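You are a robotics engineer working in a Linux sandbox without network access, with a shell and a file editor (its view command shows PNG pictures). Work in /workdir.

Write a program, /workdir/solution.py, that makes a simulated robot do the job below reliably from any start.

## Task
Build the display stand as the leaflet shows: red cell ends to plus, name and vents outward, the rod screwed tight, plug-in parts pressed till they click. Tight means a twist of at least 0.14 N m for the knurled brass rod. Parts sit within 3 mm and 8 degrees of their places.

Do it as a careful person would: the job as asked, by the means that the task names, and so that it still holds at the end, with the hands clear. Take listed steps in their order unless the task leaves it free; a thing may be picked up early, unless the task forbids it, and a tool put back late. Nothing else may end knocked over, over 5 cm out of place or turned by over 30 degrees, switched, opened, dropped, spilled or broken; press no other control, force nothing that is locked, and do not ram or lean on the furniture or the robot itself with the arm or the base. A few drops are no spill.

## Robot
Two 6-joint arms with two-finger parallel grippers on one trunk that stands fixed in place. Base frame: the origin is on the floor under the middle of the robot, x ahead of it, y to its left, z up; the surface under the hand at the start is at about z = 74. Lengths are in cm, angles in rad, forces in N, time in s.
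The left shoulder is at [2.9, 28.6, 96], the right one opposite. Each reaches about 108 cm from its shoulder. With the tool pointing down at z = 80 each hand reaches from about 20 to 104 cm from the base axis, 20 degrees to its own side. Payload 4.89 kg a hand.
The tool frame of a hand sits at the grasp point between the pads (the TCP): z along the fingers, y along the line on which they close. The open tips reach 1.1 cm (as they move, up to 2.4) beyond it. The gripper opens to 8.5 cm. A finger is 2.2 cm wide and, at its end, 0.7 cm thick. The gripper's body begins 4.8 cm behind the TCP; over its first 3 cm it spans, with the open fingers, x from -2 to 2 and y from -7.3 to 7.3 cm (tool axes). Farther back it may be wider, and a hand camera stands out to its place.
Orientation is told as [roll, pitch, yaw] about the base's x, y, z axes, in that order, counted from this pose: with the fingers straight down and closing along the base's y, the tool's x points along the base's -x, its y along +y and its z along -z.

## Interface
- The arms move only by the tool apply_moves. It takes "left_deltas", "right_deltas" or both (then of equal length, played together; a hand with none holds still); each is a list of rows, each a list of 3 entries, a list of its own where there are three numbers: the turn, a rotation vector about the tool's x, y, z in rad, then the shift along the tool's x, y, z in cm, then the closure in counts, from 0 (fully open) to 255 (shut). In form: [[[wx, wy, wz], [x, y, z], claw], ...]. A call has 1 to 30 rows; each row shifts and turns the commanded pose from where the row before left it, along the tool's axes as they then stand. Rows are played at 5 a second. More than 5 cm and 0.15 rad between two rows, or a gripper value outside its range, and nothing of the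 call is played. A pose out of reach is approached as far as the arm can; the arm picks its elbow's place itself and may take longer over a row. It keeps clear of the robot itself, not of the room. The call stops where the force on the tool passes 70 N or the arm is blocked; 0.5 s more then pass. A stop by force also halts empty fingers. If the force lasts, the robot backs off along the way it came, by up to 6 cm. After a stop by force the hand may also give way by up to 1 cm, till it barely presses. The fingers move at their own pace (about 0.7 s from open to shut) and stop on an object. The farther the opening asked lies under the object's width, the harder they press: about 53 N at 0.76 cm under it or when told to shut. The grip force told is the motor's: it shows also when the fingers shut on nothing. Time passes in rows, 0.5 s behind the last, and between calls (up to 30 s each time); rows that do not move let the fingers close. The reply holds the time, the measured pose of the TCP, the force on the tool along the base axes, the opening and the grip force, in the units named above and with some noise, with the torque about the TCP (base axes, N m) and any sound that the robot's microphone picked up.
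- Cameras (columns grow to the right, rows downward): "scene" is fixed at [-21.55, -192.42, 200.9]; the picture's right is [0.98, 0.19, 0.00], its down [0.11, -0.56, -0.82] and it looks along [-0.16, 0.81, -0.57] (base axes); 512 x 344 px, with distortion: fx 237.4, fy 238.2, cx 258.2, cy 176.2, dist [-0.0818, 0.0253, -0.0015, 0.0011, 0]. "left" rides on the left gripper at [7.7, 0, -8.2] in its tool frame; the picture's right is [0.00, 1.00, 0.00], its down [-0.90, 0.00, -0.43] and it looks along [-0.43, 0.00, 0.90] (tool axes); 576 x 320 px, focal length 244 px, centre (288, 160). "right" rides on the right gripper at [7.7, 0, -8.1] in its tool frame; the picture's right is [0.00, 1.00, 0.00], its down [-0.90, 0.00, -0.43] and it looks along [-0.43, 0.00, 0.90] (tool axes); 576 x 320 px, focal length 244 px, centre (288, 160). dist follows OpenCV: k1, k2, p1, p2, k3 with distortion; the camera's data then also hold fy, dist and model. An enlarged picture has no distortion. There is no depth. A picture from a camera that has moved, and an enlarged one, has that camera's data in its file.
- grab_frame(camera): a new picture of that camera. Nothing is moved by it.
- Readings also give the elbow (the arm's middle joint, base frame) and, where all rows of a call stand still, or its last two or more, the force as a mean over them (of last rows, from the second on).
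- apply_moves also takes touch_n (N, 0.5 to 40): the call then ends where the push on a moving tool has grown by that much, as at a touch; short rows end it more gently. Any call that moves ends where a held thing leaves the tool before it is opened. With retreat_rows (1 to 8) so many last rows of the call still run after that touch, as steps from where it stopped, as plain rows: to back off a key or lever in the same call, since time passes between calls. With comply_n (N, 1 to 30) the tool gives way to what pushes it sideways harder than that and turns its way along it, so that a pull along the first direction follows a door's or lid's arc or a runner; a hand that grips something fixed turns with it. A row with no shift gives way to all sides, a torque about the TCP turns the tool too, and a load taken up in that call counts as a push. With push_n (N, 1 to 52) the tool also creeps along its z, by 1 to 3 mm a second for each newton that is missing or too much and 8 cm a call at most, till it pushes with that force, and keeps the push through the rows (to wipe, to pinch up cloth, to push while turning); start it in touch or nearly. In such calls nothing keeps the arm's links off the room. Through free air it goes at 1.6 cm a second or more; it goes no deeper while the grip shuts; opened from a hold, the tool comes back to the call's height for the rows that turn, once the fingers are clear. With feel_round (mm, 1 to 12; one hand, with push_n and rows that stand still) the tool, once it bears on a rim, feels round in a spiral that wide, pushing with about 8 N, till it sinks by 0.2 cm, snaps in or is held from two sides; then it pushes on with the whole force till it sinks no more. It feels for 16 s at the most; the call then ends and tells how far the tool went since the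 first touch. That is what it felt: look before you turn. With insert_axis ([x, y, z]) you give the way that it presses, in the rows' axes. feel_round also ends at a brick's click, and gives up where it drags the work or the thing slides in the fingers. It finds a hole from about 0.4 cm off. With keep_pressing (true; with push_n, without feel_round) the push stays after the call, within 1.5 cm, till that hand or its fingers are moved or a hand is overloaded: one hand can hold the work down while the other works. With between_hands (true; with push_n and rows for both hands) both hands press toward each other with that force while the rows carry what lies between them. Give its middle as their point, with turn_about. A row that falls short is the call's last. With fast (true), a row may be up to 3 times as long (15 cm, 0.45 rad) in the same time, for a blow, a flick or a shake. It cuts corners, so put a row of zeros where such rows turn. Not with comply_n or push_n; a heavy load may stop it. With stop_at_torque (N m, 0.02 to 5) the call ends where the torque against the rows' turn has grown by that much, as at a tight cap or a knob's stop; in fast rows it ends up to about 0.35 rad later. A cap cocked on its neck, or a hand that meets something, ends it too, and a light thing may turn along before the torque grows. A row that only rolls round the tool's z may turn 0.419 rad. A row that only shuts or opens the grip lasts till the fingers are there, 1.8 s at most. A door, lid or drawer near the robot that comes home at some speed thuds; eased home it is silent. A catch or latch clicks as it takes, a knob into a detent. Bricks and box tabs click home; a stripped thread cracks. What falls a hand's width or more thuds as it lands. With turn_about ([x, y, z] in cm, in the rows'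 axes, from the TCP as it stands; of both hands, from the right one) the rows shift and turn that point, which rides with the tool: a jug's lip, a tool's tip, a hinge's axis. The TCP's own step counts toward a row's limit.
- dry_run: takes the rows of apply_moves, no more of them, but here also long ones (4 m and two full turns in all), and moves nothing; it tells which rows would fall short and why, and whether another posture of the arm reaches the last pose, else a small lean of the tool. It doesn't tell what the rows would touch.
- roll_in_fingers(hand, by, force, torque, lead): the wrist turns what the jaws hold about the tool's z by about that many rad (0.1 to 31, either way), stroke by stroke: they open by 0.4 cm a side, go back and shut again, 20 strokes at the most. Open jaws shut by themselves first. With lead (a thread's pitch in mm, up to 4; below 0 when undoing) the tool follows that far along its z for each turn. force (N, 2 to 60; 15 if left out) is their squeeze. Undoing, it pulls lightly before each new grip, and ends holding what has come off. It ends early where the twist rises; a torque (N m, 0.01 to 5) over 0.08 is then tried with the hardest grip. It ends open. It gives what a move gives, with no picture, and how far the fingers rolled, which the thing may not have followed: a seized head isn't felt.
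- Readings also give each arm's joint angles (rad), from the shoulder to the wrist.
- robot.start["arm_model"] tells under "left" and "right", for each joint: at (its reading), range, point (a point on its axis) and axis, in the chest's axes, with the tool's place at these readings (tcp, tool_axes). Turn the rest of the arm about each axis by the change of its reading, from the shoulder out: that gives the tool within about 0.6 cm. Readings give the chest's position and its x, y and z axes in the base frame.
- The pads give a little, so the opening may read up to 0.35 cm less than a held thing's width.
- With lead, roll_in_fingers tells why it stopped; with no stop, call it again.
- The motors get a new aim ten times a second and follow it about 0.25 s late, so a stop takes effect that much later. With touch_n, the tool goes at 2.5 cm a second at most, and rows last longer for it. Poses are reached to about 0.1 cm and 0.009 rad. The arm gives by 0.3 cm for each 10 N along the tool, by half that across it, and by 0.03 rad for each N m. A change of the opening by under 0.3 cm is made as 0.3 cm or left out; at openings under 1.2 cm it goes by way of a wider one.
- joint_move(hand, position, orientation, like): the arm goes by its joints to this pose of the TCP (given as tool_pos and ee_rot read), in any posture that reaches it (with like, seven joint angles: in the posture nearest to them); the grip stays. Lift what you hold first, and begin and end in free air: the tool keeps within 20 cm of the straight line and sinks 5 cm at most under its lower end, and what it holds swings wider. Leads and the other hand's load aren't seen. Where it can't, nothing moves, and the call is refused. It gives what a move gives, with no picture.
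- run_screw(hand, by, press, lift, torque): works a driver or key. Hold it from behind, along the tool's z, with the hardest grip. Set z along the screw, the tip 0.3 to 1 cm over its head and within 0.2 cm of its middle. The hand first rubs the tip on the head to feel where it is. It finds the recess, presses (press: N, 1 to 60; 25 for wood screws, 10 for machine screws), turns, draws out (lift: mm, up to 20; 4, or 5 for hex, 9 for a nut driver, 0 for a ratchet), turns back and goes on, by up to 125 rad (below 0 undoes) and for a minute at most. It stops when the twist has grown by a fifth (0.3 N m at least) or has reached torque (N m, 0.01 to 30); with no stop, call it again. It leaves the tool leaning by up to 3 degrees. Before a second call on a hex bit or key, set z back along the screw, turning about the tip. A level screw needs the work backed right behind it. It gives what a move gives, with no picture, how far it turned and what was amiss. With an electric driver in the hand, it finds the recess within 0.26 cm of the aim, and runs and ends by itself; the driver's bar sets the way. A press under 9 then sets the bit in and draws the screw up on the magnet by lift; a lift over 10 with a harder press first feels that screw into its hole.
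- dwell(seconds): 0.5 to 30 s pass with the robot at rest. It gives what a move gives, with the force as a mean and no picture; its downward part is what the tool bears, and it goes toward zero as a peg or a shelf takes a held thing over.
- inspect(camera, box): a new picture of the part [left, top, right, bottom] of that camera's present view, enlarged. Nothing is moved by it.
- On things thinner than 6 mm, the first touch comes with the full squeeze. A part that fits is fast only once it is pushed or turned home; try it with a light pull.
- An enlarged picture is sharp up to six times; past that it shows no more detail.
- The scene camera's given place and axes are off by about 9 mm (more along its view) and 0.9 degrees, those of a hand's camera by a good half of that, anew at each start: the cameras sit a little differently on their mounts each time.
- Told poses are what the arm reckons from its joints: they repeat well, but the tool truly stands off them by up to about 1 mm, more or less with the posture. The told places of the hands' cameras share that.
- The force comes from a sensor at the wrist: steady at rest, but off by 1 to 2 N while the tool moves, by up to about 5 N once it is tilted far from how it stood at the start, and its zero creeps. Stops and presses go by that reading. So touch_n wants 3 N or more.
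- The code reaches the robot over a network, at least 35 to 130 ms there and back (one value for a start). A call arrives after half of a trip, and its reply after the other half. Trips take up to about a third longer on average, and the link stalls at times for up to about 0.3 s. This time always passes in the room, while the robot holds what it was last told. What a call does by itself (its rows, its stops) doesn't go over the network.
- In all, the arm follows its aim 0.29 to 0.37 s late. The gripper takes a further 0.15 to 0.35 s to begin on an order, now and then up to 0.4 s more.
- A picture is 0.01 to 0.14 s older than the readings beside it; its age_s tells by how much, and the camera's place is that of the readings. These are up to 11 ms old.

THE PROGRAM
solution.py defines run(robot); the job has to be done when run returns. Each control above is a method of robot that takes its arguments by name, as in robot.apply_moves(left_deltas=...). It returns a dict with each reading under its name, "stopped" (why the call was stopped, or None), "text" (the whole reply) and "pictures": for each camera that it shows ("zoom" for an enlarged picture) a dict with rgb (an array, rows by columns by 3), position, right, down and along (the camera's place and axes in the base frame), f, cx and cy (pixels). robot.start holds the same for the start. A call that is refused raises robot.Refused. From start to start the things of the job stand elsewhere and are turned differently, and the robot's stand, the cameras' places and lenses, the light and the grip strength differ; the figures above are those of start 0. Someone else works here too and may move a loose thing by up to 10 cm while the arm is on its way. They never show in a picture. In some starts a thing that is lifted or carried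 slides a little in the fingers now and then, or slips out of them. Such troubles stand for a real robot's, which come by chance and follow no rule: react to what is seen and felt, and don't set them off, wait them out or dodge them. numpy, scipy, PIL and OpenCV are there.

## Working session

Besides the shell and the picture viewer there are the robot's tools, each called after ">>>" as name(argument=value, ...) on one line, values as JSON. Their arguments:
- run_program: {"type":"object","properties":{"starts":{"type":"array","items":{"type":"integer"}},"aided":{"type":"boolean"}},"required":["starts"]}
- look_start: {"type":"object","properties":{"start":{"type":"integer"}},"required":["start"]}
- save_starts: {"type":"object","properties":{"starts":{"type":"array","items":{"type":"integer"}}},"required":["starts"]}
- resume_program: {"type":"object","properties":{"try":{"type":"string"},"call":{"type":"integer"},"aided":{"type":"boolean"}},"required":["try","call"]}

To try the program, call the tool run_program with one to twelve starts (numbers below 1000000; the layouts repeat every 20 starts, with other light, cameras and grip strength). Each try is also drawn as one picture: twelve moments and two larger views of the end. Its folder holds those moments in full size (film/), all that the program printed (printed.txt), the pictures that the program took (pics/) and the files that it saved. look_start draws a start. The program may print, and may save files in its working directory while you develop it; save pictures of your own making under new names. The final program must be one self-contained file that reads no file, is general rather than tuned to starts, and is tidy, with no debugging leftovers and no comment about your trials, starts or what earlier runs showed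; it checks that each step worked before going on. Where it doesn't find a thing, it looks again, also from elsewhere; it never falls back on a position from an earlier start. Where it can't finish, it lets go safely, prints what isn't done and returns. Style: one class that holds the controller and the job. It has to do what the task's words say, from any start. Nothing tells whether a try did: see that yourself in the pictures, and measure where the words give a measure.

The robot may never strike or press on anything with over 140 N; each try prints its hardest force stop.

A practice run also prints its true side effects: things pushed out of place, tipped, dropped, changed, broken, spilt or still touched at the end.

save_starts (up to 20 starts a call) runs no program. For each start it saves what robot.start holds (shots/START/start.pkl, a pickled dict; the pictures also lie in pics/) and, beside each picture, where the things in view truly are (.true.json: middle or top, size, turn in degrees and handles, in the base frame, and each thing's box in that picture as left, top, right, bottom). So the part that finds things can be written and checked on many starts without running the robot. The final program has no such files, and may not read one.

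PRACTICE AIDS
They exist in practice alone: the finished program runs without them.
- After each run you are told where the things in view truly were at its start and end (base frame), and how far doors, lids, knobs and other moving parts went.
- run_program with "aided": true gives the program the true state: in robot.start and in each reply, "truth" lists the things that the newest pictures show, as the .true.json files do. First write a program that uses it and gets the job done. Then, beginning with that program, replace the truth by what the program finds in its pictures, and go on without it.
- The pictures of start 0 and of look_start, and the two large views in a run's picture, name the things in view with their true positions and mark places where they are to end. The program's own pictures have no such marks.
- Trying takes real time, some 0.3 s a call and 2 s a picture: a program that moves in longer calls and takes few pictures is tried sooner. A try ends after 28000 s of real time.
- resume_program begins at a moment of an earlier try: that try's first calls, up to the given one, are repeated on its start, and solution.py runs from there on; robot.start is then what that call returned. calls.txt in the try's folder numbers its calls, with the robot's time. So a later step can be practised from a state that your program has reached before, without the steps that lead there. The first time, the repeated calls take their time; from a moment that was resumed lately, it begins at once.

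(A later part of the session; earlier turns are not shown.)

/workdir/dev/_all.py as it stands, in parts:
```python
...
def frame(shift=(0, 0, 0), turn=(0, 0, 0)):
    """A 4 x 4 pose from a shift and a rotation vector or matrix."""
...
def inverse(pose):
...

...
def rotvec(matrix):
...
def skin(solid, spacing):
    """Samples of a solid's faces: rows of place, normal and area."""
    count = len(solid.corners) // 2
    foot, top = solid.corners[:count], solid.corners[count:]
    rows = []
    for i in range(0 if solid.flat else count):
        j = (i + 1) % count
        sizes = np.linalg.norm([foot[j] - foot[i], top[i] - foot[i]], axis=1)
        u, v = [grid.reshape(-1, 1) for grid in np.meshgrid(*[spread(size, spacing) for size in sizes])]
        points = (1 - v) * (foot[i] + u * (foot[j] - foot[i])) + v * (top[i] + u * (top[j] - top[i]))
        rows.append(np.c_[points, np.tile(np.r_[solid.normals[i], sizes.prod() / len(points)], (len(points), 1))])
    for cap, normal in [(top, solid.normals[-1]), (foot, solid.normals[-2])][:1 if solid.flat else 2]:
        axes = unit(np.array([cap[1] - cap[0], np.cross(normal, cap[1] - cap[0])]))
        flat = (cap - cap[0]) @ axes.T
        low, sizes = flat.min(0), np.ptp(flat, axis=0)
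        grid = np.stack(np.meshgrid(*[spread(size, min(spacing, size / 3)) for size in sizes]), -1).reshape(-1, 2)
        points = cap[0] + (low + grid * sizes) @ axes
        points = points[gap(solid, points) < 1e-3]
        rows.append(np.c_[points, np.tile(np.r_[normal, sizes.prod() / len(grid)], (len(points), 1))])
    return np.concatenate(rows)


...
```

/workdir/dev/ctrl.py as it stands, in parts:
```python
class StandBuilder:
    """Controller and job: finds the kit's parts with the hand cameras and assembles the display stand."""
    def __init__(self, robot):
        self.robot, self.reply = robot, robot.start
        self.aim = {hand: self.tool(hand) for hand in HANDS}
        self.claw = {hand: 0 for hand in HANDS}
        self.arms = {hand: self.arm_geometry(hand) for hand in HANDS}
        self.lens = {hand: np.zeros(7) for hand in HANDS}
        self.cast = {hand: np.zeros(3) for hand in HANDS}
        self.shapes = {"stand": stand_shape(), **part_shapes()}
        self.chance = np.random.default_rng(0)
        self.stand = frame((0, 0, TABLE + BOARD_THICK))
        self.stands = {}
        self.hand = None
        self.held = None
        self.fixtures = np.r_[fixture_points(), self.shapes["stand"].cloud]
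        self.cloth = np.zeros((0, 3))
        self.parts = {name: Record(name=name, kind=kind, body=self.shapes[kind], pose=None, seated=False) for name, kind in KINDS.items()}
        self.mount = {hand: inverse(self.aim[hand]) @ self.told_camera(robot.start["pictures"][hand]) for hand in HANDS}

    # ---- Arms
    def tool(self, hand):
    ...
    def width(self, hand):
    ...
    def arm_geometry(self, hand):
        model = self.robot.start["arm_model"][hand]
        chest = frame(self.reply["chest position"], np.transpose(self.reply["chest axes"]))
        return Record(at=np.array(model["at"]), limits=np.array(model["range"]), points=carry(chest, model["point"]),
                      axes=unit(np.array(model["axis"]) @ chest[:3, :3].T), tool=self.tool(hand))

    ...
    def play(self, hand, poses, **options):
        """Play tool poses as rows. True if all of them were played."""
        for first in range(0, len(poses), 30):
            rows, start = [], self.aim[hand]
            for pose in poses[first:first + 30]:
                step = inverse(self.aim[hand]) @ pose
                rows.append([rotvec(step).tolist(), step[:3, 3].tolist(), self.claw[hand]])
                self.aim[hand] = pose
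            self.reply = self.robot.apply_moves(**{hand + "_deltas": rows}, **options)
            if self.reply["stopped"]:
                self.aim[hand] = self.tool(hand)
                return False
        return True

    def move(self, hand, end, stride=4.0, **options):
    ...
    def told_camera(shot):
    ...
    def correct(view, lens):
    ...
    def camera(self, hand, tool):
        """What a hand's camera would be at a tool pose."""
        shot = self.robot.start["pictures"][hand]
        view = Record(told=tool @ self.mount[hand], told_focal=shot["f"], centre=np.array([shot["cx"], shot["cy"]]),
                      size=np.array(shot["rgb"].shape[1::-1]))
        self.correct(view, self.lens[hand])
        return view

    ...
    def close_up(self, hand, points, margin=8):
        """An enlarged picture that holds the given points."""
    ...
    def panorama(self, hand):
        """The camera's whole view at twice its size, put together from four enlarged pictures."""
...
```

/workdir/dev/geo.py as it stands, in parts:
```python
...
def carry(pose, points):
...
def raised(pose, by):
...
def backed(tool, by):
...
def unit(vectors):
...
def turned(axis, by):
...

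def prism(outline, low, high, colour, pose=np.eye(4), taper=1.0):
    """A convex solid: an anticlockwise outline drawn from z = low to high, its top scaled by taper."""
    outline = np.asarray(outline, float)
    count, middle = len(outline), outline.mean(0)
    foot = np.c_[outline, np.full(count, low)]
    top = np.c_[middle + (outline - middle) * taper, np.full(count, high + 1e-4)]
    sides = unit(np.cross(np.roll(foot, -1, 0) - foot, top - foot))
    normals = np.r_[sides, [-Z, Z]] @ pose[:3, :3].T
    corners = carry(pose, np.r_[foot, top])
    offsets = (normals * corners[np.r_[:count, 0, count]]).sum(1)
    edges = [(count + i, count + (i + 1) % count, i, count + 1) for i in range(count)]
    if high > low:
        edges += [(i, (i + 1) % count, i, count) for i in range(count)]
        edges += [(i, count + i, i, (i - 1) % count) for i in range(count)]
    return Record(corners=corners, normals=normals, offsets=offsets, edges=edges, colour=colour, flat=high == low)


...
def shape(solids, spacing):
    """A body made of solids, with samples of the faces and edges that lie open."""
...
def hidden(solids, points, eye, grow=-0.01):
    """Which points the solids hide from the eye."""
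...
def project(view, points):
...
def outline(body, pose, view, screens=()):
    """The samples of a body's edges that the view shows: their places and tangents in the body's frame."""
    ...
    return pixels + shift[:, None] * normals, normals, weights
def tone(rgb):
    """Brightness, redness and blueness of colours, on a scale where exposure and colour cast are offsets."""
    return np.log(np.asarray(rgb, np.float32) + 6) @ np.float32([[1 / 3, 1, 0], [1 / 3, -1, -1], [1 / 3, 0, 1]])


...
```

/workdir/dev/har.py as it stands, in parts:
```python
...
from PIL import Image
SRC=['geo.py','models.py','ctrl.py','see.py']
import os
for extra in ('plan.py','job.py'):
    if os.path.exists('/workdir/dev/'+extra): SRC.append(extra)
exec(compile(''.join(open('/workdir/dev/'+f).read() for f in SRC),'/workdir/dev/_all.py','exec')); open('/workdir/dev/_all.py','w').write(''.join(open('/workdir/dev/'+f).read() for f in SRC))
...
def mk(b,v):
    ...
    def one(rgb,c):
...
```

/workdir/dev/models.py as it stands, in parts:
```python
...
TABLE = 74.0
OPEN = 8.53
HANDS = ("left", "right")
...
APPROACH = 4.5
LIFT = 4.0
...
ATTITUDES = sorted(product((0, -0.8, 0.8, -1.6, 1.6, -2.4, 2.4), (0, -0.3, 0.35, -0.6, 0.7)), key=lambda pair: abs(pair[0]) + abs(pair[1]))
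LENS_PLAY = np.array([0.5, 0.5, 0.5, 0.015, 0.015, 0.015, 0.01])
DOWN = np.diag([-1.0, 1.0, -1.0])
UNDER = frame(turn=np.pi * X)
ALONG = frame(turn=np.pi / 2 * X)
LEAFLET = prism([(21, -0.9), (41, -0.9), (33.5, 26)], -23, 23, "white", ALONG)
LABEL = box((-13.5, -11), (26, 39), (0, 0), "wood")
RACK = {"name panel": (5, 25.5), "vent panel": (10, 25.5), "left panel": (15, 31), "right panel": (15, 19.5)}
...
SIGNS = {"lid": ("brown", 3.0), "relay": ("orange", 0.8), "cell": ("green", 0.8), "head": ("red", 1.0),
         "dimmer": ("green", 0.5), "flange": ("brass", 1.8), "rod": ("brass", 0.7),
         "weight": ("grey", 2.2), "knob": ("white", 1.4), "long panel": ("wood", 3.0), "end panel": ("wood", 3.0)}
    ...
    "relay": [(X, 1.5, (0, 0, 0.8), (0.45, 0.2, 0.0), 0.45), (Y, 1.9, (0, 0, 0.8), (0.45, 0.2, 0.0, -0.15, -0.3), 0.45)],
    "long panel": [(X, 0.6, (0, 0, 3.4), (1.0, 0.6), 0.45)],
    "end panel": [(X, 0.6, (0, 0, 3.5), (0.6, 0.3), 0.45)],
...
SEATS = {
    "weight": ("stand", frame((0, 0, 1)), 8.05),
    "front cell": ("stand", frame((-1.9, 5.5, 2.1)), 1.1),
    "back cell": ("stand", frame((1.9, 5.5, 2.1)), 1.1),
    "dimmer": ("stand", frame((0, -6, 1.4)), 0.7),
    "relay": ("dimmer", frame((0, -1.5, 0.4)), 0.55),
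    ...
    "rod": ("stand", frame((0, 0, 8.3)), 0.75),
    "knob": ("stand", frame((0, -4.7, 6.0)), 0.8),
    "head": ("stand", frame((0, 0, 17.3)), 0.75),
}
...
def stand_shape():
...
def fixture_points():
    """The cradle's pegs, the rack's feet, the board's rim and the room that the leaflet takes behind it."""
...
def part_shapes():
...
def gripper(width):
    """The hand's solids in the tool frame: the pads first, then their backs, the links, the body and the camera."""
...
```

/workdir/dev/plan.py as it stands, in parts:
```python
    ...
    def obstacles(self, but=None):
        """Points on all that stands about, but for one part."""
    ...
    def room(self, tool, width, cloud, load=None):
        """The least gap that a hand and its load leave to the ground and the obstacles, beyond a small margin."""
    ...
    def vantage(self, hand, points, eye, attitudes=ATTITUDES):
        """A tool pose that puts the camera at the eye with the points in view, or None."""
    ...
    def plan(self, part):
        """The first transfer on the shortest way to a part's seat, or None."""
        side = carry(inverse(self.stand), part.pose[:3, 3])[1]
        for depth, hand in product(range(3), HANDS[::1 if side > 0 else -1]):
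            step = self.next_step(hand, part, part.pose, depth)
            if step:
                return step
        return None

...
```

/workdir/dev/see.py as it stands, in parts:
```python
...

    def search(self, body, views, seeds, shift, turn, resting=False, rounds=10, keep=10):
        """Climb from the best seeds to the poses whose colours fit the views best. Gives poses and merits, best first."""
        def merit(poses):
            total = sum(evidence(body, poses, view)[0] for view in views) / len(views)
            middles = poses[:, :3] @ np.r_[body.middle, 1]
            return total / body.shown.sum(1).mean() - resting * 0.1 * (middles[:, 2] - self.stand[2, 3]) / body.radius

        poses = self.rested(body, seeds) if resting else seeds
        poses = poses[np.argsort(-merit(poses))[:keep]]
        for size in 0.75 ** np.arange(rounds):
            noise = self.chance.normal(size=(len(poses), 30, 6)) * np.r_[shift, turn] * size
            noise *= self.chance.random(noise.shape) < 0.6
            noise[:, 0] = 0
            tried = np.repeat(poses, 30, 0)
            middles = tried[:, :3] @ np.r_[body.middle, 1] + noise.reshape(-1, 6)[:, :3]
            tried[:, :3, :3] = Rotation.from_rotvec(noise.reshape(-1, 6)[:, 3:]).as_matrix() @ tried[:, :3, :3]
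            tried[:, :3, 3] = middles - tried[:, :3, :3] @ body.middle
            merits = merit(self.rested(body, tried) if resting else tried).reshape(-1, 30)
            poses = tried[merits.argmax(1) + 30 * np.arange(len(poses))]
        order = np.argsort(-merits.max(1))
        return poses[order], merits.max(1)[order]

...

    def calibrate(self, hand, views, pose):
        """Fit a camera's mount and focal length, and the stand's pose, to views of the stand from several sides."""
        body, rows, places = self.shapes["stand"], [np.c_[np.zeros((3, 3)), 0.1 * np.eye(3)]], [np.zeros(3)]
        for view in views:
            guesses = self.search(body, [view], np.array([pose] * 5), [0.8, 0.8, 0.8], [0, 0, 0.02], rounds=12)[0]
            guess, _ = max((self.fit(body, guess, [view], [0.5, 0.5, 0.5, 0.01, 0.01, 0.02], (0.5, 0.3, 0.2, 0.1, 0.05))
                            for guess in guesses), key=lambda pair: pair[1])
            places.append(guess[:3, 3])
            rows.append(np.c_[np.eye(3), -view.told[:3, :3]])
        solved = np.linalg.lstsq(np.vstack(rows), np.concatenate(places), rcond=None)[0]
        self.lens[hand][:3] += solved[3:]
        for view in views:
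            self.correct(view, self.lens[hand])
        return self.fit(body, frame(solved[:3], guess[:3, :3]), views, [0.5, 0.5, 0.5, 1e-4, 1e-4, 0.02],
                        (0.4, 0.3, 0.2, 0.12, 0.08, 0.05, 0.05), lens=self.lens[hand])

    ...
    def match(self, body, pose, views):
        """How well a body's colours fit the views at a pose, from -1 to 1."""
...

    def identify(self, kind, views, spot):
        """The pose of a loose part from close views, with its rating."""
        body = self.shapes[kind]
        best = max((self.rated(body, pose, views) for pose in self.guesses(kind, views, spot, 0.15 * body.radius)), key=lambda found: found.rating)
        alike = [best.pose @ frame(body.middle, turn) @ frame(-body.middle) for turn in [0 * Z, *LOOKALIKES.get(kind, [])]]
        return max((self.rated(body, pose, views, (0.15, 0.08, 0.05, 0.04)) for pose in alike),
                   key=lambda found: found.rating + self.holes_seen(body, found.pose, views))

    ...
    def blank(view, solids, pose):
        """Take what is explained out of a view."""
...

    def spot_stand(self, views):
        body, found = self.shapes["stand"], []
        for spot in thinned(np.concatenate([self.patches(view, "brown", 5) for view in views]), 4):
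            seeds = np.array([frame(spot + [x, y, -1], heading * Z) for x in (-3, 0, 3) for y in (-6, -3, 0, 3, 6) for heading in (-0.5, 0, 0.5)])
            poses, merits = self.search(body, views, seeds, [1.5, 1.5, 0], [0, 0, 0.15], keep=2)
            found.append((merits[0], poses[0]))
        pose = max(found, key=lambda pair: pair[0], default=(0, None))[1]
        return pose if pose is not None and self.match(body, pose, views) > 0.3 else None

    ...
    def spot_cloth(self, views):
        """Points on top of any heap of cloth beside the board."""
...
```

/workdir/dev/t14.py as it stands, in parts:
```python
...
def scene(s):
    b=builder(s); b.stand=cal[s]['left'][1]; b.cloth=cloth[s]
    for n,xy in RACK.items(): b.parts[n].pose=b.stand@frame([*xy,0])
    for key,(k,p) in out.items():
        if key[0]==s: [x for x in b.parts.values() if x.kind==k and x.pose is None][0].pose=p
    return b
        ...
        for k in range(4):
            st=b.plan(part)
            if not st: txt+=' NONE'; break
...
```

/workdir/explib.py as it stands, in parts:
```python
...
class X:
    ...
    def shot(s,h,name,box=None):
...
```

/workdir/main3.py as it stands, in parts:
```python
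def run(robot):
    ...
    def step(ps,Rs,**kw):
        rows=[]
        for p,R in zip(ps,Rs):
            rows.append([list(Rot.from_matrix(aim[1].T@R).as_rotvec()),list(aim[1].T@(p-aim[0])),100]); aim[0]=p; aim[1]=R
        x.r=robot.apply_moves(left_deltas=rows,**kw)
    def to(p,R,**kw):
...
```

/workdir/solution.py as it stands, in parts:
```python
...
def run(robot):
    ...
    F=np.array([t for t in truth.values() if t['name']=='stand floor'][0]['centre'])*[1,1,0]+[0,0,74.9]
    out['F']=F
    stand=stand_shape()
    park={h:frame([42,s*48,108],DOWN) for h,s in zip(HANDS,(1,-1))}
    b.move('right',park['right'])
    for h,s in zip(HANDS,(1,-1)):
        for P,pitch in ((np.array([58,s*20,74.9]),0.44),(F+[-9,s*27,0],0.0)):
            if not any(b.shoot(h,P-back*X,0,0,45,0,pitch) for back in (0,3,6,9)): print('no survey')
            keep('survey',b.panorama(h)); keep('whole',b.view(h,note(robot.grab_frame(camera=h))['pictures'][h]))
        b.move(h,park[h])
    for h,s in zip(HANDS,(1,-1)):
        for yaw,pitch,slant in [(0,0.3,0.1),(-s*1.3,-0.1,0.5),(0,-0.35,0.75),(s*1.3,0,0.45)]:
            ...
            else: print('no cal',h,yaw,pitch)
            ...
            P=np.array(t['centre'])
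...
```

```bash
cd /workdir/dev && python3 - <<'E'
s=open('models.py').read()
s=s.replace('''    "long panel": [(X, 0.6, (0, 0, 3.4), (1.0, 0.6), 0.45)],''','''    "long panel": [(X, 0.6, (0, y, 3.4), (1.0, 0.6), 0.45) for y in (-2.9, 2.9)],''')
s=s.replace('''    "knob": ("stand", frame((0, -4.7, 6.0)), 0.8),
    "head": ("stand", frame((0, 0, 17.3)), 0.75),''','''    "knob": ("dimmer", frame((0, 1.3, 4.6)), 0.8),
    "head": ("rod", frame((0, 0, 9.0)), 0.75),''')
s=s.replace('''UNDER = frame(turn=np.pi * X)''','''PARKED = {"left": frame((42, 48, 108), DOWN), "right": frame((42, -48, 108), DOWN)}
UNDER = frame(turn=np.pi * X)''')
open('models.py','w').write(s)
s=open('ctrl.py').read()
s=s.replace('''        self.fixtures = np.r_[fixture_points(), self.shapes["stand"].cloud]
''','''        self.fixtures = np.zeros((0, 3))
''')
s=s.replace('''        self.mount = {hand: inverse(self.aim[hand]) @ self.told_camera(robot.start["pictures"][hand]) for hand in HANDS}
''','''        self.shots = robot.start["pictures"]
        self.mount = {hand: inverse(self.aim[hand]) @ self.told_camera(self.shots[hand]) for hand in HANDS}
''')
s=s.replace('''        shot = self.robot.start["pictures"][hand]
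''','''        shot = self.shots[hand]
''')
s=s.replace('''            rows, start = [], self.aim[hand]
''','''            rows = []
''')
s=s.replace('''            if self.reply["stopped"]:
                self.aim[hand] = self.tool(hand)
                return False
        return True
''','''            if self.reply["stopped"] or "push_n" in options:
                self.aim[hand] = self.tool(hand)
                return not self.reply["stopped"]
        off = inverse(self.aim[hand]) @ self.tool(hand)
        if np.linalg.norm(off[:3, 3]) > 0.5:
            self.aim[hand] = self.tool(hand)
            return False
        self.aim[hand] = self.aim[hand] @ frame(0.4 * off[:3, 3], 0.4 * rotvec(off))
        return True
''')
open('ctrl.py','w').write(s)
s=open('see.py').read()
s=s.replace("def search(self, body, views, seeds, shift, turn, resting=False, rounds=10, keep=10):","def search(self, body, views, seeds, shift, turn, resting=False, rounds=10, keep=10, axes=np.eye(3)):")
s=s.replace('''            noise[:, 0] = 0
            tried = np.repeat(poses, 30, 0)
            middles = tried[:, :3] @ np.r_[body.middle, 1] + noise.reshape(-1, 6)[:, :3]
            tried[:, :3, :3] = Rotation.from_rotvec(noise.reshape(-1, 6)[:, 3:]).as_matrix() @ tried[:, :3, :3]
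''','''            noise[:, 0] = 0
            tried, noise = np.repeat(poses, 30, 0), noise.reshape(-1, 2, 3) @ axes.T
            middles = tried[:, :3] @ np.r_[body.middle, 1] + noise[:, 0]
            tried[:, :3, :3] = Rotation.from_rotvec(noise[:, 1]).as_matrix() @ tried[:, :3, :3]
''')
open('see.py','w').write(s)
s=open('t14.py').read()
s=s.replace("b.cloth=cloth[s]","b.cloth=cloth[s]; b.fixtures=np.r_[fixture_points(),b.shapes['stand'].cloud]")
open('t14.py','w').write(s)
E
export OMP_NUM_THREADS=1 OPENBLAS_NUM_THREADS=1
(timeout 500 python3 t14.py 0 1 2 3 4 5 6 7 8 9 > /tmp/a.txt 2>&1 &); sleep 1; timeout 500 python3 t14.py 10 11 12 13 14 15 16 17 18 19 > /tmp/b.txt 2>&1; cat /tmp/a.txt /tmp/b.txt
```

```text
0 weight: r25>25c1.1 9s | front cell: l2>0 | back cell: l2>0 | dimmer: l48>70 l0>0 | relay: l10>10 | name panel: l5>5 | vent panel: l5>5 | rod: r46>50 r0>0 | knob: r1>0 4s | head: r1>0
1 weight: r8>25 4s | front cell: l8>0 | back cell: r3>0 | dimmer: l58>50 l0>0 | relay: l4>5 | name panel: l5>5 | vent panel: l5>5 | rod: r51>45 r0>0 | knob: r4>5 | head: r1>0
2 weight: r25>25c1.0 7s | front cell: l2>0 | back cell: l3>0 | dimmer: l39>38 l38>70 l0>0 | relay: l15>15 | name panel: l5>5 | vent panel: l5>5 | flange: r1>0 5s | knob: r3>0
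3 weight: r25>25 7s | front cell: l2>0 | back cell: l3>0 | dimmer: r38>70 l0>0 | relay: NONE | name panel: l5>5 | vent panel: l5>5 | flange: r1>0 5s | knob: r2>0 | head: r1>0
4 weight: l25>25c1.0 7s | front cell: l3>0 | back cell: r2>0 | dimmer: l48>45 l0>0 | name panel: l5>5 | vent panel: l5>5 | rod: r20>70 r0>0 | knob: r34>5
5 weight: l25>25c1.1 6s | front cell: l4>0 | back cell: l3>0 | dimmer: l43>65 r0>0 | relay: l5>5 | name panel: l5>5 | vent panel: l5>5 | rod: r50>45 r0>0 | knob: r1>0
6 weight: r25>25c1.0 6s | front cell: l5>0 | back cell: l2>0 | dimmer: l48>60 l0>0 | name panel: l5>5 | vent panel: l5>5 | rod: r46>50 r0>0 | knob: r2>0 | head: r1>0
7 weight: l25>25c1.0 7s | back cell: l3>0 | dimmer: NONE | relay: NONE | name panel: l5>5 | vent panel: l5>5 | rod: r46>50 r0>0 | knob: r1>0 5s | head: r1>0
8 weight: r25>25c1.0 7s | front cell: r3>0 | back cell: l4>5 | dimmer: NONE | relay: NONE | name panel: l5>5 | vent panel: l5>5 | rod: r51>45 r0>0 | knob: r2>0 | head: r1>0
9 weight: l25>25c1.0 7s | front cell: l9>0 | back cell: l2>0 | dimmer: l29>38 l38>70 l0>0 | relay: l0>0 l5>5 5s | name panel: l5>5 | vent panel: l5>5 | right panel: l10>10 | rod: r46>50 r0>0 | knob: r33>5 | head: r1>0
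10 weight: l24>25c1.0 8s | front cell: l1>0 | back cell: l4>0 | dimmer: l44>65 r0>0 | name panel: l5>5 | vent panel: l5>5 | flange: r1>0 5s | rod: r51>40 r0>0 | knob: r2>0 | head: r1>0
11 weight: r25>25c1.1 10s | front cell: l3>0 | back cell: l2>0 | dimmer: l43>65 l0>0 | relay: NONE | name panel: l5>5 | vent panel: l5>5 | flange: r1>0 4s | rod: r45>50 r0>0 | knob: r2>0 | head: r1>0
12 weight: l25>25c1.0 9s | front cell: r1>0 | back cell: l1>0 | dimmer: l43>65 l0>0 | relay: l5>5 | name panel: l5>5 | vent panel: l5>5 | flange: r1>0 5s | rod: r41>55 r0>0 | knob: r2>0 | head: r1>0
13 weight: l25>25c1.0 8s | front cell: l1>0 | back cell: l3>0 | dimmer: NONE | relay: l11>10 | name panel: l5>5 | vent panel: l5>5 | rod: r49>55 r0>0 | knob: r2>0
14 weight: l25>25c1.0 8s | front cell: l3>0 | back cell: l2>0 | dimmer: l48>45 l0>0 | name panel: l5>5 | vent panel: l5>5 | flange: r1>0 6s | rod: r54>35 l0>0 | knob: r1>0
15 weight: l25>25c1.0 9s | front cell: l4>0 | back cell: l1>0 | dimmer: l58>50 r0>0 | relay: l5>5 | name panel: l5>5 | vent panel: l5>5 | flange: r1>0 5s | rod: r41>55 r0>0 | knob: r25>5
16 weight: l25>25c1.0 8s | front cell: l4>1 | back cell: l5>5 | dimmer: l53>55 l0>1 | relay: l6>5 r0>1 4s | name panel: l5>5 | vent panel: l5>5 | left panel: l1>1 | right panel: l1>1 | lid: r0>1 | flange: r0>1 4s | rod: r46>50 r0>1 | knob: r1>1 | head: r0>1
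17 weight: l25>25c1.0 7s | back cell: r3>0 | dimmer: l44>65 l0>0 | relay: l1>0 | name panel: l5>5 | vent panel: l5>5 | rod: r23>65 r0>0 | knob: r1>0
18 weight: l25>25c1.0 7s | front cell: l1>0 | back cell: r2>0 | dimmer: NONE | name panel: l5>5 | vent panel: l5>5 | rod: r36>65 r0>0 | knob: r1>0 | head: r1>0
19 weight: l25>25c1.0 6s | front cell: l4>0 | back cell: l1>0 | dimmer: l58>50 l10>10 | relay: l0>0 r0>0 8s | name panel: l5>5 | vent panel: l10>10 | right panel: l20>20 | rod: r58>45 r0>0 | knob: r1>0
```

```bash
cd /workdir/dev && cat > job.py <<'E'

    # ---- Going about

    def go(self, goal):
        """Take the working hand to a goal by a clear route. True if it got there."""
        poses = self.route(self.hand, goal)
        return bool(poses) and self.play(self.hand, poses)

    def park(self):
        if np.linalg.norm(self.aim[self.hand] - PARKED[self.hand]) > 1 and not (self.go(PARKED[self.hand]) or self.go(PARKED[self.hand])):
            raise RuntimeError(f"the {self.hand} hand finds no way aside")

    def use(self, hand):
        """Make a hand the working one. Each arm reckons places a little differently, so all poses go over to its reckoning."""
        if hand != self.hand:
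            self.park()
            self.hand, stand = hand, self.stands.get(hand, self.stand)
            for part in self.parts.values():
                part.pose = None if part.pose is None else stand @ inverse(self.stand) @ part.pose
            self.stand = stand

    def jaws(self, opening):
        self.claw[self.hand] = int(np.clip(round(255 * (1 - opening / OPEN)), 0, 255))
        self.play(self.hand, [self.aim[self.hand]])

    def creep(self, goal, stride, force):
        """Move in a straight line till the goal or a touch. Gives the distance that is left."""
        start = self.aim[self.hand]
        shift, turn = goal[:3, 3] - start[:3, 3], rotvec(inverse(start) @ goal)
        count = int(max(np.linalg.norm(shift) / stride, np.linalg.norm(turn) / 0.05)) + 1
        poses = [frame(start[:3, 3] + share * shift, start[:3, :3] @ turned(turn, share)) for share in np.arange(1, count + 1) / count]
        self.play(self.hand, poses + [goal], touch_n=force)
        return (goal - self.tool(self.hand))[:3, 3] @ unit(shift)

    # ---- Looking about

    def look_from(self, points, eyes, attitudes=ATTITUDES):
        """Bring the camera to the first of the eyes from which it can see the points. True if there is one."""
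        for eye in eyes:
            tool = self.vantage(self.hand, points, eye, attitudes)
            if tool is not None and self.go(tool):
                return True
        return False

    def overview(self, spot, pitch=0.0):
        """A wide view from high over a spot, or from as near to that as the arm gets: a list of one view or none."""
        eyes = [spot * [1, 1, 0] - back * unit(spot * [1, 1, 0]) + (TABLE + 46) * Z for back in range(0, 30, 3)]
        attitudes = [(0, pitch)]
        ahead = turned(Y, pitch) @ DOWN @ self.mount[self.hand][:3, 2]
        return next(([self.panorama(self.hand)] for eye in eyes if self.look_from(eye + 30 * ahead[None], [eye], attitudes)), [])

    def survey(self):
        """Find the stand, calibrate both cameras on it, and find all else."""
        views, found = [], None
        for hand, side in zip(HANDS, (1, -1)):
            self.use(hand)
            own = []
            for spot in [(58, 20 * side, 0), (75, 0, 0), (50, -15 * side, 0), (70, 45 * side, 0)]:
                own += self.overview(np.array(spot, float), 0.44)
                found = self.spot_stand(own) if found is None else self.stand
                if found is not None:
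                    break
            else:
                raise RuntimeError("the stand's floor is nowhere to be seen")
            self.stand, self.fixtures = found, np.r_[fixture_points(), self.shapes["stand"].cloud]
            own += self.overview(carry(self.stand, (-9, 27 * side, 0)))
            self.cloth = self.spot_cloth(views + own)
            self.stand = self.stands[hand] = self.gauge(own)
            views += own
        for name, place in RACK.items():
            self.parts[name].pose = self.stand @ frame([*place, 0])
        self.explain(views)
        for kind in SIGNS:
            for part in self.parts.values():
                if part.kind == kind and part.pose is None:
                    spots = self.spot(kind, views)
                    if spots and spots[0].rating > 0.3:
                        part.pose = spots[0].pose
                        self.explain(views)

    def gauge(self, wide):
        """Calibrate the working hand's camera on the stand. Gives the stand's pose."""
        body, close = self.shapes["stand"], []
        corners = carry(self.stand, body.corners)
        for yaw, pitch, azimuth, slant in GAUGING:
            for less in (0, 0.1, 0.2, 0.3, 0.45):
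                eye = self.stand[:3, 3] + 2 * Z + 27 * bearing(azimuth, slant + less)
                if self.look_from(corners, [eye], [(yaw, pitch - less)]):
                    close.append(self.close_up(self.hand, corners))
                    break
        for _ in range(4):
            self.lens[self.hand][:] = 0
            for view in close + wide:
                self.correct(view, self.lens[self.hand])
            pose, share = self.calibrate(self.hand, close, self.stand)
            if share > 0.7:
                for view in wide:
                    self.correct(view, self.lens[self.hand])
                return self.fit(body, pose, close + wide, [0.5, 0.5, 0.5, 1e-4, 1e-4, 0.02], (0.3, 0.2, 0.12, 0.08, 0.05, 0.05),
                                lens=self.lens[self.hand])[0]
        raise RuntimeError(f"the {self.hand} camera does not make out the stand")

    def explain(self, views, but=None):
        """Take all that is known out of the views."""
        for view in views:
            self.blank(view, self.shapes["stand"].solids + [LEAFLET, LABEL], self.stand)
            for part in self.parts.values():
                if part.pose is not None and part is not but:
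                    self.blank(view, part.body.solids, part.pose)

    def study(self, part, pose):
        """Look closely from two sides or more at a place where a part may be. Gives its pose there with a rating."""
        middle, radius = carry(pose, part.body.middle), part.body.radius
        points = middle + (0.8 * radius + 0.7) * np.array([X, -X, Y, -Y, Z * min(1, 2 / radius)])
        views, found = [], Record(pose=pose, rating=0.0)
        for azimuth, slant in SIDES:
            eyes = [middle + (24 + radius / 2) * bearing(np.pi + (azimuth - np.pi) * (1 - less), slant + less / 2) for less in (0, 0.2, 0.4)]
            eyes = [eye for eye in eyes if not any(hidden(solids, carry(inverse(place), middle[None]), carry(inverse(place), eye), 0.5)[0]
                                                   for solids, place in self.standing(part))]
            if self.look_from(points, eyes):
                views.append(self.close_up(self.hand, points))
                if len(views) % 2 == 0:
                    found = self.identify(part.kind, views, middle)
                    if found.rating > 0.75 or found.rating < 0.35 or len(views) == 4:
                        break
        return found

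    def standing(self, but=None):
        """The solids of the stand and of the parts in it, with their poses."""
        seated = [(part.body.solids, part.pose) for part in self.parts.values() if part.seated and part is not but]
        return [(self.shapes["stand"].solids, self.stand)] + seated

    def find(self, part):
        """Measure a loose part's pose; if it isn't where it was, look around for it."""
        best = Record(rating=0.0) if part.pose is None else self.study(part, part.pose)
        last = self.stand[:3, 3] if part.pose is None else part.pose[:3, 3]
        for spot in [last, last - 12 * X, *carry(self.stand, [(-9, 27, 0), (-9, -27, 0), (-25, 0, 0)])]:
            if best.rating > 0.65:
                break
            self.use(self.nearer_hand(spot))
            views = self.overview(spot + 8 * X)
            self.explain(views, part)
            places = []
            for guess in self.spot(part.kind, views):
                middle = carry(guess.pose, part.body.middle)
                if best.rating <= 0.65 and guess.rating > 0.3 and len(places) < 2 and all(np.linalg.norm(middle - other) > 3 for other in places):
                    places.append(middle)
                    best = max(best, self.study(part, guess.pose), key=lambda found: found.rating)
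        if best.rating < 0.5:
            raise RuntimeError(f"the {part.name} is nowhere to be seen")
        part.pose = best.pose

    def nearer_hand(self, spot):
        aside = (spot - self.stand[:3, 3])[1] * (1 if self.hand == "left" else -1)
        return self.hand if aside > -6 else HANDS[self.hand == "left"]

    def glance(self, part):
        """Check from where the hand is that a part still lies there, and refine its pose. True if it does."""
        view = self.close_up(self.hand, carry(part.pose, part.body.corners), 12)
        pose, share = self.fit(part.body, part.pose, [view], [0.1, 0.1, 0.05, 0.02, 0.02, 0.02], (0.2, 0.12, 0.08, 0.05), self.standing(part))
        if share + 0.4 * self.match(part.body, pose, [view]) < 0.5:
            return False
        part.pose = pose
        return True

    # ---- Handling

    def weigh_up(self):
        """Measure how the held part sits between the fingers. False if it isn't there."""
        held, tool = self.held, self.tool(self.hand)
        if abs(self.width(self.hand) - held.width + 0.1) > 0.4:
            return False
        body, pose, axes = held.part.body, tool @ held.grip, tool[:3, :3]
        view = self.close_up(self.hand, carry(pose, body.corners), 25)
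        fits = [self.fit(body, pose, [view], [0.06, 0.05, 0.06, 0.02, 0.05, 0.02], (0.2, 0.12, 0.08, 0.05, 0.04), axes=axes)]
        held.grip = inverse(view.tool) @ fits[0][0]
        return True

    def pick(self, part, step):
        """Take a part as planned and lift it. True if the hand holds it."""
        hand, planned = self.hand, inverse(part.pose) @ step.take
        cloud = self.obstacles(part)
        spare = next((spare for spare in (2.0, 1.4) if self.room(step.take, step.grasp.width + spare, cloud) > 0), 0.8)
        self.jaws(step.grasp.width + spare)
        if not self.go(backed(step.take, APPROACH)) or not self.glance(part):
            return False
        take = part.pose @ planned
        there = self.creep(backed(take, 0.8), 0.45, 8) < 0.3 and self.creep(take, 0.15, 5) < 0.2 and self.glance(part)
        if there:
            grip = inverse(self.tool(hand)) @ part.pose
            self.jaws(step.grasp.width - 1)
            there = abs(self.width(hand) - step.grasp.width + 0.1) < 0.4
        if not there:
            self.jaws(step.grasp.width + spare)
            self.move(hand, backed(take, APPROACH))
            return False
        self.held = Record(part=part, grip=frame(-Y * (grip @ planned)[1, 3]) @ grip, width=step.grasp.width)
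        self.move(hand, raised(self.aim[hand], LIFT + 1.5 * (part.name in RACK)), 1.5)
        return self.weigh_up()

    def release(self, up=APPROACH):
        held, hand = self.held, self.hand
        held.part.pose, self.held = self.tool(hand) @ held.grip, None
        self.jaws(held.width + 0.8)
        self.move(hand, backed(self.aim[hand], up), 1.2)

    def set_down(self, goal):
        tool = goal @ inverse(self.held.grip)
        if not self.go(raised(tool, LIFT)) or not self.weigh_up():
            return False
        tool = goal @ inverse(self.held.grip)
        if self.creep(raised(tool, 0.5), 0.45, 6) < 0.3:
            self.creep(raised(tool, -0.3), 0.08, 3)
        self.release()
        return True

    def host_pose(self, part):
        """The pose of what is to carry a part, measured from where the hand is."""
        name = SEATS[part.name][0]
        host = self.parts.get(name)
        body, pose = (host.body, host.pose) if host else (self.shapes["stand"], self.stand)
        screens = self.standing(host)[host is None:] + [(part.body.solids, self.tool(self.hand) @ self.held.grip)]
        view = self.close_up(self.hand, carry(pose, body.corners))
        play = [0.1, 0.1, 0.05, 0.01, 0.01, 0.02] if host else [0.1, 0.1, 0.05, 0.002, 0.002, 0.004]
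        found, share = self.fit(body, pose, [view], play, (0.2, 0.12, 0.08, 0.05, 0.04), screens)
        return found if share > 0.5 else pose

    def push(self, force, **options):
        hand = self.hand
        self.play(hand, [self.aim[hand]] * 8, push_n=force, insert_axis=(-Z @ self.aim[hand][:3, :3]).tolist(), **options)

    def insert(self, part, goal):
        hand, (name, seat, entry) = self.hand, SEATS[part.name]
        host = self.parts[name].pose if name in self.parts else self.stand
        relative = inverse(host) @ goal
        if not self.go(raised(goal @ inverse(self.held.grip), entry + 2.5)) or not self.weigh_up():
            return False
        tool = self.host_pose(part) @ relative @ inverse(self.held.grip)
        self.move(hand, raised(tool, entry + 0.5), 1.0)
        left = self.creep(raised(tool, entry - 0.5), 0.08, 4) + entry - 0.5
        if left < entry - 0.4:
            self.creep(raised(tool, min(left, 0.4)), 0.3, 4)
            self.creep(raised(tool, -0.2), 0.08, 4)
        left = (self.tool(hand) - tool)[2, 3]
        if left > 0.15:
            self.push(30, feel_round=3)
        left = (self.tool(hand) - tool)[2, 3]
        if part.kind == "rod":
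            self.reply = self.robot.roll_in_fingers(hand=hand, by=31, force=30, torque=0.22, lead=1.25)
            self.aim[hand] = self.tool(hand)
        self.release()
        self.glance(part)
        part.seated = True
        return True

    def install(self, part):
        for _ in range(5):
            self.use(self.hand if part.pose is None else self.nearer_hand(part.pose[:3, 3]))
            self.find(part)
            step = self.plan(part)
            if step and step.hand != self.hand:
                self.use(step.hand)
                self.find(part)
                step = self.plan(part)
            if not step:
                raise RuntimeError(f"no grip suits the {part.name} as it lies")
            self.use(step.hand)
            goal = step.give @ inverse(step.take) @ part.pose
            if self.pick(part, step):
                done = self.insert(part, goal) if step.seating else self.set_down(goal)
                if done and step.seating:
                    return
            if self.held:
                raise RuntimeError(f"lost the {part.name}")
        raise RuntimeError(f"the {part.name} does not go in")

    def work(self):
        try:
            if not self.stands:
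                self.survey()
            for part in self.parts.values():
                if not part.seated:
                    self.install(part)
            self.park()
        except RuntimeError as trouble:
            print("Stopped:", trouble)


def run(robot):
    StandBuilder(robot).work()
E
python3 - <<'E'
s=open('geo.py').read()
s=s.replace('''def prism(''','''def bearing(azimuth, slant):
    return np.array([np.sin(slant) * np.cos(azimuth), np.sin(slant) * np.sin(azimuth), np.cos(slant)])


def prism(''',1)
s=s.replace("weights\ndef tone","weights\n\n\ndef tone")
open('geo.py','w').write(s)
s=open('models.py').read()
s=s.replace('''LENS_PLAY =''','''# Calibration views: the hand's heading and pitch, and the camera's bearing and slant from the stand.
GAUGING = [(0, 0.3, np.pi, 0.1), (0, 0, np.pi - 1, 0.6), (-1.3, -0.1, np.pi - 1.3, 0.5), (0, -0.35, np.pi, 0.75),
           (1.3, 0, np.pi + 1.3, 0.45), (0, 0, np.pi + 1, 0.6)]
# The bearings and slants from which a loose part is looked at.
SIDES = [(np.pi - 1, 0.45), (np.pi + 1, 0.45), (np.pi - 2.2, 0.6), (np.pi + 2.2, 0.6), (np.pi, 0.7), (np.pi, 0.1), (0, 0.4)]
LENS_PLAY =''')
open('models.py','w').write(s)
s=open('ctrl.py').read()
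s=s.replace("self.hand = None","self.hand = \"right\"")
open('ctrl.py','w').write(s)
s=open('plan.py').read()
s=s.replace('''        side = carry(inverse(self.stand), part.pose[:3, 3])[1]
        for depth, hand in product(range(3), HANDS[::1 if side > 0 else -1]):''','''        for depth, hand in product(range(3), sorted(HANDS, key=lambda each: each != self.hand)):''')
open('plan.py','w').write(s)
s=open('t14.py').read()
s=s.replace("st=b.plan(part)","b.hand=b.nearer_hand(part.pose[:3,3]); st=b.plan(part)")
open('t14.py','w').write(s)
E
cat > dbg.py <<'E'


# ================= development hooks =================
import pickle, time, base64, traceback, functools
np.set_printoptions(precision=3, suppress=True, linewidth=200)
LOG = open("log.txt", "w", buffering=1)
DEPTH = [0]
def log(*a): LOG.write("  " * DEPTH[0] + " ".join(str(x) for x in a) + "\n")
def brief(x):
    if isinstance(x, np.ndarray) and x.shape == (4, 4): return f"<{x[:3, 3]} z{x[:3, 2].round(3)} y{x[:3, 1].round(3)}>"
    if isinstance(x, Record):
        if hasattr(x, "name"): return x.name
        if hasattr(x, "rating"): return f"{x.rating:.2f} {brief(getattr(x, 'pose', None))}"
        if hasattr(x, "take"): return f"step {x.hand} seat={x.seating} w{x.grasp.width} take{brief(x.take)} give{brief(x.give)}"
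        return "R"
    if isinstance(x, np.ndarray): return str(x) if x.size < 8 else "A"
    if isinstance(x, (list, tuple)): return "(" + ",".join(brief(y) for y in x[:3]) + ")"
    if isinstance(x, float): return f"{x:.3f}"
    return str(x)
class Spy:
    def __init__(self, robot, count): self.r, self.count, self.start, self.Refused = robot, count, robot.start, robot.Refused
    def __getattr__(self, name):
        def call(**k):
            r = getattr(self.r, name)(**k); self.count += 1
            if name in ("inspect", "grab_frame"): return r
            h = k.get("hand") or ("left" if "left_deltas" in k else "right")
            opts = {a: (brief(np.array(v)) if isinstance(v, list) else v) for a, v in k.items() if "deltas" not in a and a != "hand"}
            extra = [l for l in r["text"].split("\n") if l and not l.startswith(("left_", "right_", "chest", "time", "truth"))]
            if opts or extra or VERBOSE:
                log(f"#{self.count} t{r['time']:.0f} {name[:5]} {h[0]} n{len(k.get(h + '_deltas', []))} {opts} p{np.array(r[h + '_tool_pos'])} f{r[h + '_force']} w{r[h + '_width']}", " | ".join(extra)[:400])
            return r
        return call
VERBOSE = False
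def hook(name, quiet=False):
    f = getattr(StandBuilder, name)
    @functools.wraps(f)
    def g(self, *a, **k):
        if not quiet: log(name, *[brief(x) for x in a], f"@{self.robot.count}")
        DEPTH[0] += not quiet; t = time.time()
        try: r = f(self, *a, **k)
        finally: DEPTH[0] -= not quiet
        if r is not None or quiet: log(" " if not quiet else name, *([brief(x) for x in a] if quiet else []), "->", brief(r), f"{time.time() - t:.0f}s" if time.time() - t > 3 else "")
        return r
    setattr(StandBuilder, name, g)
FITS = []
def crop(view, body, pose, size=240):
    p = project(view, carry(pose, body.corners)); p = np.clip(p, 0, view.rgb.shape[1::-1]); m = (p.min(0) + p.max(0)) / 2; h = max(np.ptp(p, axis=0).max() * .6, 10); sc = size / 2 / h
    M = np.float32([[sc, 0, size / 2 - m[0] * sc + .5 * sc - .5], [0, sc, size / 2 - m[1] * sc + .5 * sc - .5]])
    im = cv2.warpAffine(view.rgb, M, (size, size), flags=cv2.INTER_CUBIC)
    idx = outline(body, pose, view, [(gripper(round(view.width, 1))[:6], view.tool)])
    if len(idx):
        for u, v in (project(view, carry(pose, body.points[idx])) - m) * sc + size / 2 - .5: cv2.circle(im, (int(u * 16), int(v * 16)), 8, (0, 255, 255), -1, cv2.LINE_AA, 4)
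    return np.ascontiguousarray(im[::-1, ::-1])
def install_hooks():
    S = StandBuilder
    ov, of, oi = S.view, S.fit, S.install
    def view(self, hand, shot):
        v = ov(self, hand, shot); v.rgb = shot["rgb"]; v.call = self.robot.count; return v
    def fit(self, body, pose, views, *a, **k):
        r = of(self, body, pose, views, *a, **k)
        import sys
        who = sys._getframe(1).f_code.co_name
        if who not in ("rated", "calibrate", "<genexpr>"):
            kind = [n for n, b in self.shapes.items() if b is body][0]
            v = views[-1]
            log(f"fit[{who}] {kind} #{v.call} share {r[1]:.2f} match {self.match(body, r[0], views):.2f} moved {carry(r[0], body.middle) - carry(pose, body.middle)} {rotvec(r[0] @ inverse(pose))}")
            if len(views) == 1 and v.rgb.shape == v.image.shape: cv2.imwrite(f"fit_{v.call:04d}_{kind.replace(' ', '')}_{who.strip('<>')}.jpg", crop(v, body, r[0], 320)[..., ::-1])
        return r
    def install(self, part):
        state = {k: v for k, v in self.__dict__.items() if k not in ("robot", "shapes", "parts", "shots", "fixtures", "reply")}
        state["parts"] = {n: {k: v for k, v in p.__dict__.items() if k != "body"} for n, p in self.parts.items()}
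        state["shots"] = {h: {**{k: self.shots[h][k] for k in ("f", "cx", "cy")}, "shape": self.shots[h]["rgb"].shape} for h in HANDS}
        state["reply"] = {k: v for k, v in self.reply.items() if k not in ("pictures", "truth", "arm_model")}
        state["count"] = self.robot.count
        pickle.dump(state, open(f"ck_{part.name.replace(' ', '_')}.pkl", "wb"))
        if part.name == STOP: raise RuntimeError("stop asked")
        return oi(self, part)
    S.view, S.fit, S.install = view, fit, install
    for n in HOOKED:
        if hasattr(S, n): hook(n)
    for n in ("plan", "creep", "spot_stand", "calibrate", "identify"): hook(n, True)
    orr = S.route
    def route(self, hand, goal):
        r = orr(self, hand, goal)
        if not r: log("NO ROUTE", brief(self.aim[hand]), brief(goal))
        return r
    S.route = route
HOOKED = "survey gauge install find study glance pick weigh_up release set_down host_pose insert push press screw settle verify overview recover let_go".split()
def restore(robot, state):
    b = StandBuilder.__new__(StandBuilder)
    b.__dict__.update(state); b.robot = robot
    b.shapes = {"stand": stand_shape(), **part_shapes()}
    b.parts = {n: Record(**p, body=b.shapes[p["kind"]]) for n, p in state["parts"].items()}
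    b.shots = {h: {**s, "rgb": np.zeros(s["shape"], np.uint8)} for h, s in state["shots"].items()}
    b.fixtures = np.r_[fixture_points(), b.shapes["stand"].cloud]
    return b
def run(robot):
    install_hooks(); t = time.time()
    try:
        if STATE:
            state = pickle.loads(base64.b64decode(STATE)); b = restore(Spy(robot, state["count"]), state)
        else: b = StandBuilder(Spy(robot, 0))
        b.work()
        log("END", {n: brief(inverse(b.stand) @ p.pose) for n, p in b.parts.items() if p.pose is not None})
    except Exception:
        log(traceback.format_exc()); print(traceback.format_exc()[-600:])
    print(f"real {time.time() - t:.0f}s")
E
cat > mk.py <<'E'
# build solution.py:  mk.py final | mk.py [stop=PART] [from=RUN:PART] [extra=file]
import sys,base64,pickle,glob
src=''.join(open('/workdir/dev/'+f).read() for f in ['geo.py','models.py','ctrl.py','see.py','plan.py','job.py'])
if sys.argv[1:]!=['final']:
    a=dict(x.split('=') for x in sys.argv[1:]); state=None
    if 'from' in a:
        run,part=a['from'].split(':'); d=glob.glob(f'/workdir/runs/{run}*')[0]; raw=open(f'{d}/ck_{part}.pkl','rb').read()
        state=base64.b64encode(raw).decode(); print('try',d.split('/')[-1],'call',pickle.loads(raw)['count'])
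    src+=open('/workdir/dev/dbg.py').read()+f"\nSTOP={a.get('stop','').replace('_',' ')!r}\nSTATE={state!r}\n"
    if 'extra' in a: src+=open('/workdir/dev/'+a['extra']).read()
compile(src,'s','exec'); open('/workdir/solution.py','w').write(src)
E
python3 mk.py stop=dimmer
```

```text
(no output)
```

>>> run_program(starts=[0,1])

```text
start 0: the program ran to its end; ended at 229 s after 120 calls; force stops 0; side effects: none; picture: runs/011_start0/film.png
truly, at the start (base frame, cm): ballast weight middle [60.6, -4.8, 75.7], turned -97.0 degrees; name panel middle [77.0, 22.5, 77.1], turned -90.0 degrees; vent panel middle [82.0, 22.5, 77.1], turned -90.0 degrees; end panel middle [87.0, 28.0, 77.1], turned -90.0 degrees; end panel middle [87.0, 16.5, 77.1], turned -90.0 degrees; stand lid middle [83.1, -34.2, 75.8], turned -110.0 degrees; brass flange middle [70.0, -20.0, 75.4], turned -90.0 degrees; green cell middle [62.2, 11.8, 75.6], turned 53.0 degrees; green cell middle [66.9, 21.0, 75.6], turned -90.0 degrees; dimmer board middle [56.2, 22.3, 75.5], turned -68.0 degrees; orange relay middle [89.9, 34.7, 75.7], turned -15.0 degrees; knurled brass rod middle [68.8, -38.8, 75.8], turned 4.0 degrees; padded rod head middle [71.2, -31.8, 75.8], turned -154.0 degrees; dimmer knob middle [63.1, -23.5, 75.7], turned 113.0 degrees; stand floor middle [72.0, -3.0, 79.4], turned -90.0 degrees
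truly, at the end (base frame, cm): ballast weight middle [71.8, -3.3, 76.7], turned -165.0 degrees; name panel middle [77.0, 22.5, 77.1], turned -90.0 degrees; vent panel middle [82.0, 22.5, 77.1], turned -90.0 degrees; end panel middle [87.0, 28.0, 77.1], turned -90.0 degrees; end panel middle [87.0, 16.5, 77.1], turned -90.0 degrees; stand lid middle [83.1, -34.2, 75.8], turned -110.0 degrees; brass flange middle [70.0, -20.0, 75.4], turned -90.0 degrees; green cell middle [73.8, 2.3, 77.0], turned -90.0 degrees; green cell middle [70.0, 2.3, 77.0], turned -89.0 degrees; dimmer board middle [56.2, 22.3, 75.5], turned -68.0 degrees; orange relay middle [89.9, 34.7, 75.7], turned -15.0 degrees; knurled brass rod middle [68.8, -38.8, 75.8], turned 4.0 degrees; padded rod head middle [71.2, -31.8, 75.8], turned -154.0 degrees; dimmer knob middle [63.1, -23.5, 75.7], turned 113.0 degrees; stand floor middle [71.9, -3.2, 79.4], turned -90.0 degrees; blue project board middle [74.5, -3.0, 74.9], turned -90.0 degrees
Stopped: stop asked
real 259s

start 1: the program ran to its end; ended at 192 s after 109 calls; force stops 0; side effects: none; picture: runs/011_start1/film.png
truly, at the start (base frame, cm): ballast weight middle [52.1, -8.2, 75.3], turned 123.0 degrees; name panel middle [72.0, 27.5, 77.1], turned -90.0 degrees; vent panel middle [77.0, 27.5, 77.1], turned -90.0 degrees; end panel middle [82.0, 33.0, 77.1], turned -90.0 degrees; end panel middle [82.0, 21.5, 77.1], turned -90.0 degrees; stand lid middle [76.5, -24.5, 75.8], turned -90.0 degrees; brass flange middle [65.0, -15.0, 75.4], turned -90.0 degrees; green cell middle [54.2, -0.4, 75.6], turned 133.0 degrees; green cell middle [49.8, 28.0, 74.7], turned 171.0 degrees; dimmer board middle [63.0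, 34.0, 76.0], turned 175.0 degrees; orange relay middle [69.2, 41.4, 75.7], turned 62.0 degrees; knurled brass rod middle [65.3, -26.5, 75.8], turned 8.0 degrees; padded rod head middle [65.3, -33.8, 75.8], turned 105.0 degrees; dimmer knob middle [55.6, -19.9, 75.7], turned 89.0 degrees; stand floor middle [67.0, 2.0, 79.4], turned -90.0 degrees; blue project board middle [69.5, 2.0, 74.9], turned -90.0 degrees
truly, at the end (base frame, cm): ballast weight middle [67.0, 2.0, 76.7], turned 86.0 degrees; name panel middle [72.0, 27.5, 77.1], turned -90.0 degrees; vent panel middle [77.0, 27.5, 77.1], turned -90.0 degrees; end panel middle [82.0, 33.0, 77.1], turned -90.0 degrees; end panel middle [82.0, 21.5, 77.1], turned -90.0 degrees; stand lid middle [76.5, -24.5, 75.8], turned -90.0 degrees; brass flange middle [65.0, -15.0, 75.4], turned -90.0 degrees; green cell middle [65.1, 7.5, 77.0], turned -91.0 degrees; green cell middle [49.9, 27.7, 74.7], turned 171.0 degrees; dimmer board middle [63.0, 34.0, 76.0], turned 175.0 degrees; orange relay middle [69.2, 41.4, 75.7], turned 62.0 degrees; knurled brass rod middle [65.3, -26.5, 75.8], turned 8.0 degrees; padded rod head middle [65.3, -33.8, 75.8], turned 105.0 degrees; dimmer knob middle [55.6, -19.9, 75.7], turned 89.0 degrees; stand floor middle [67.0, 2.0, 79.4], turned -90.0 degrees; blue project board middle [69.5, 2.0, 74.9], turned -90.0 degrees
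Stopped: lost the back cell
real 183s
```

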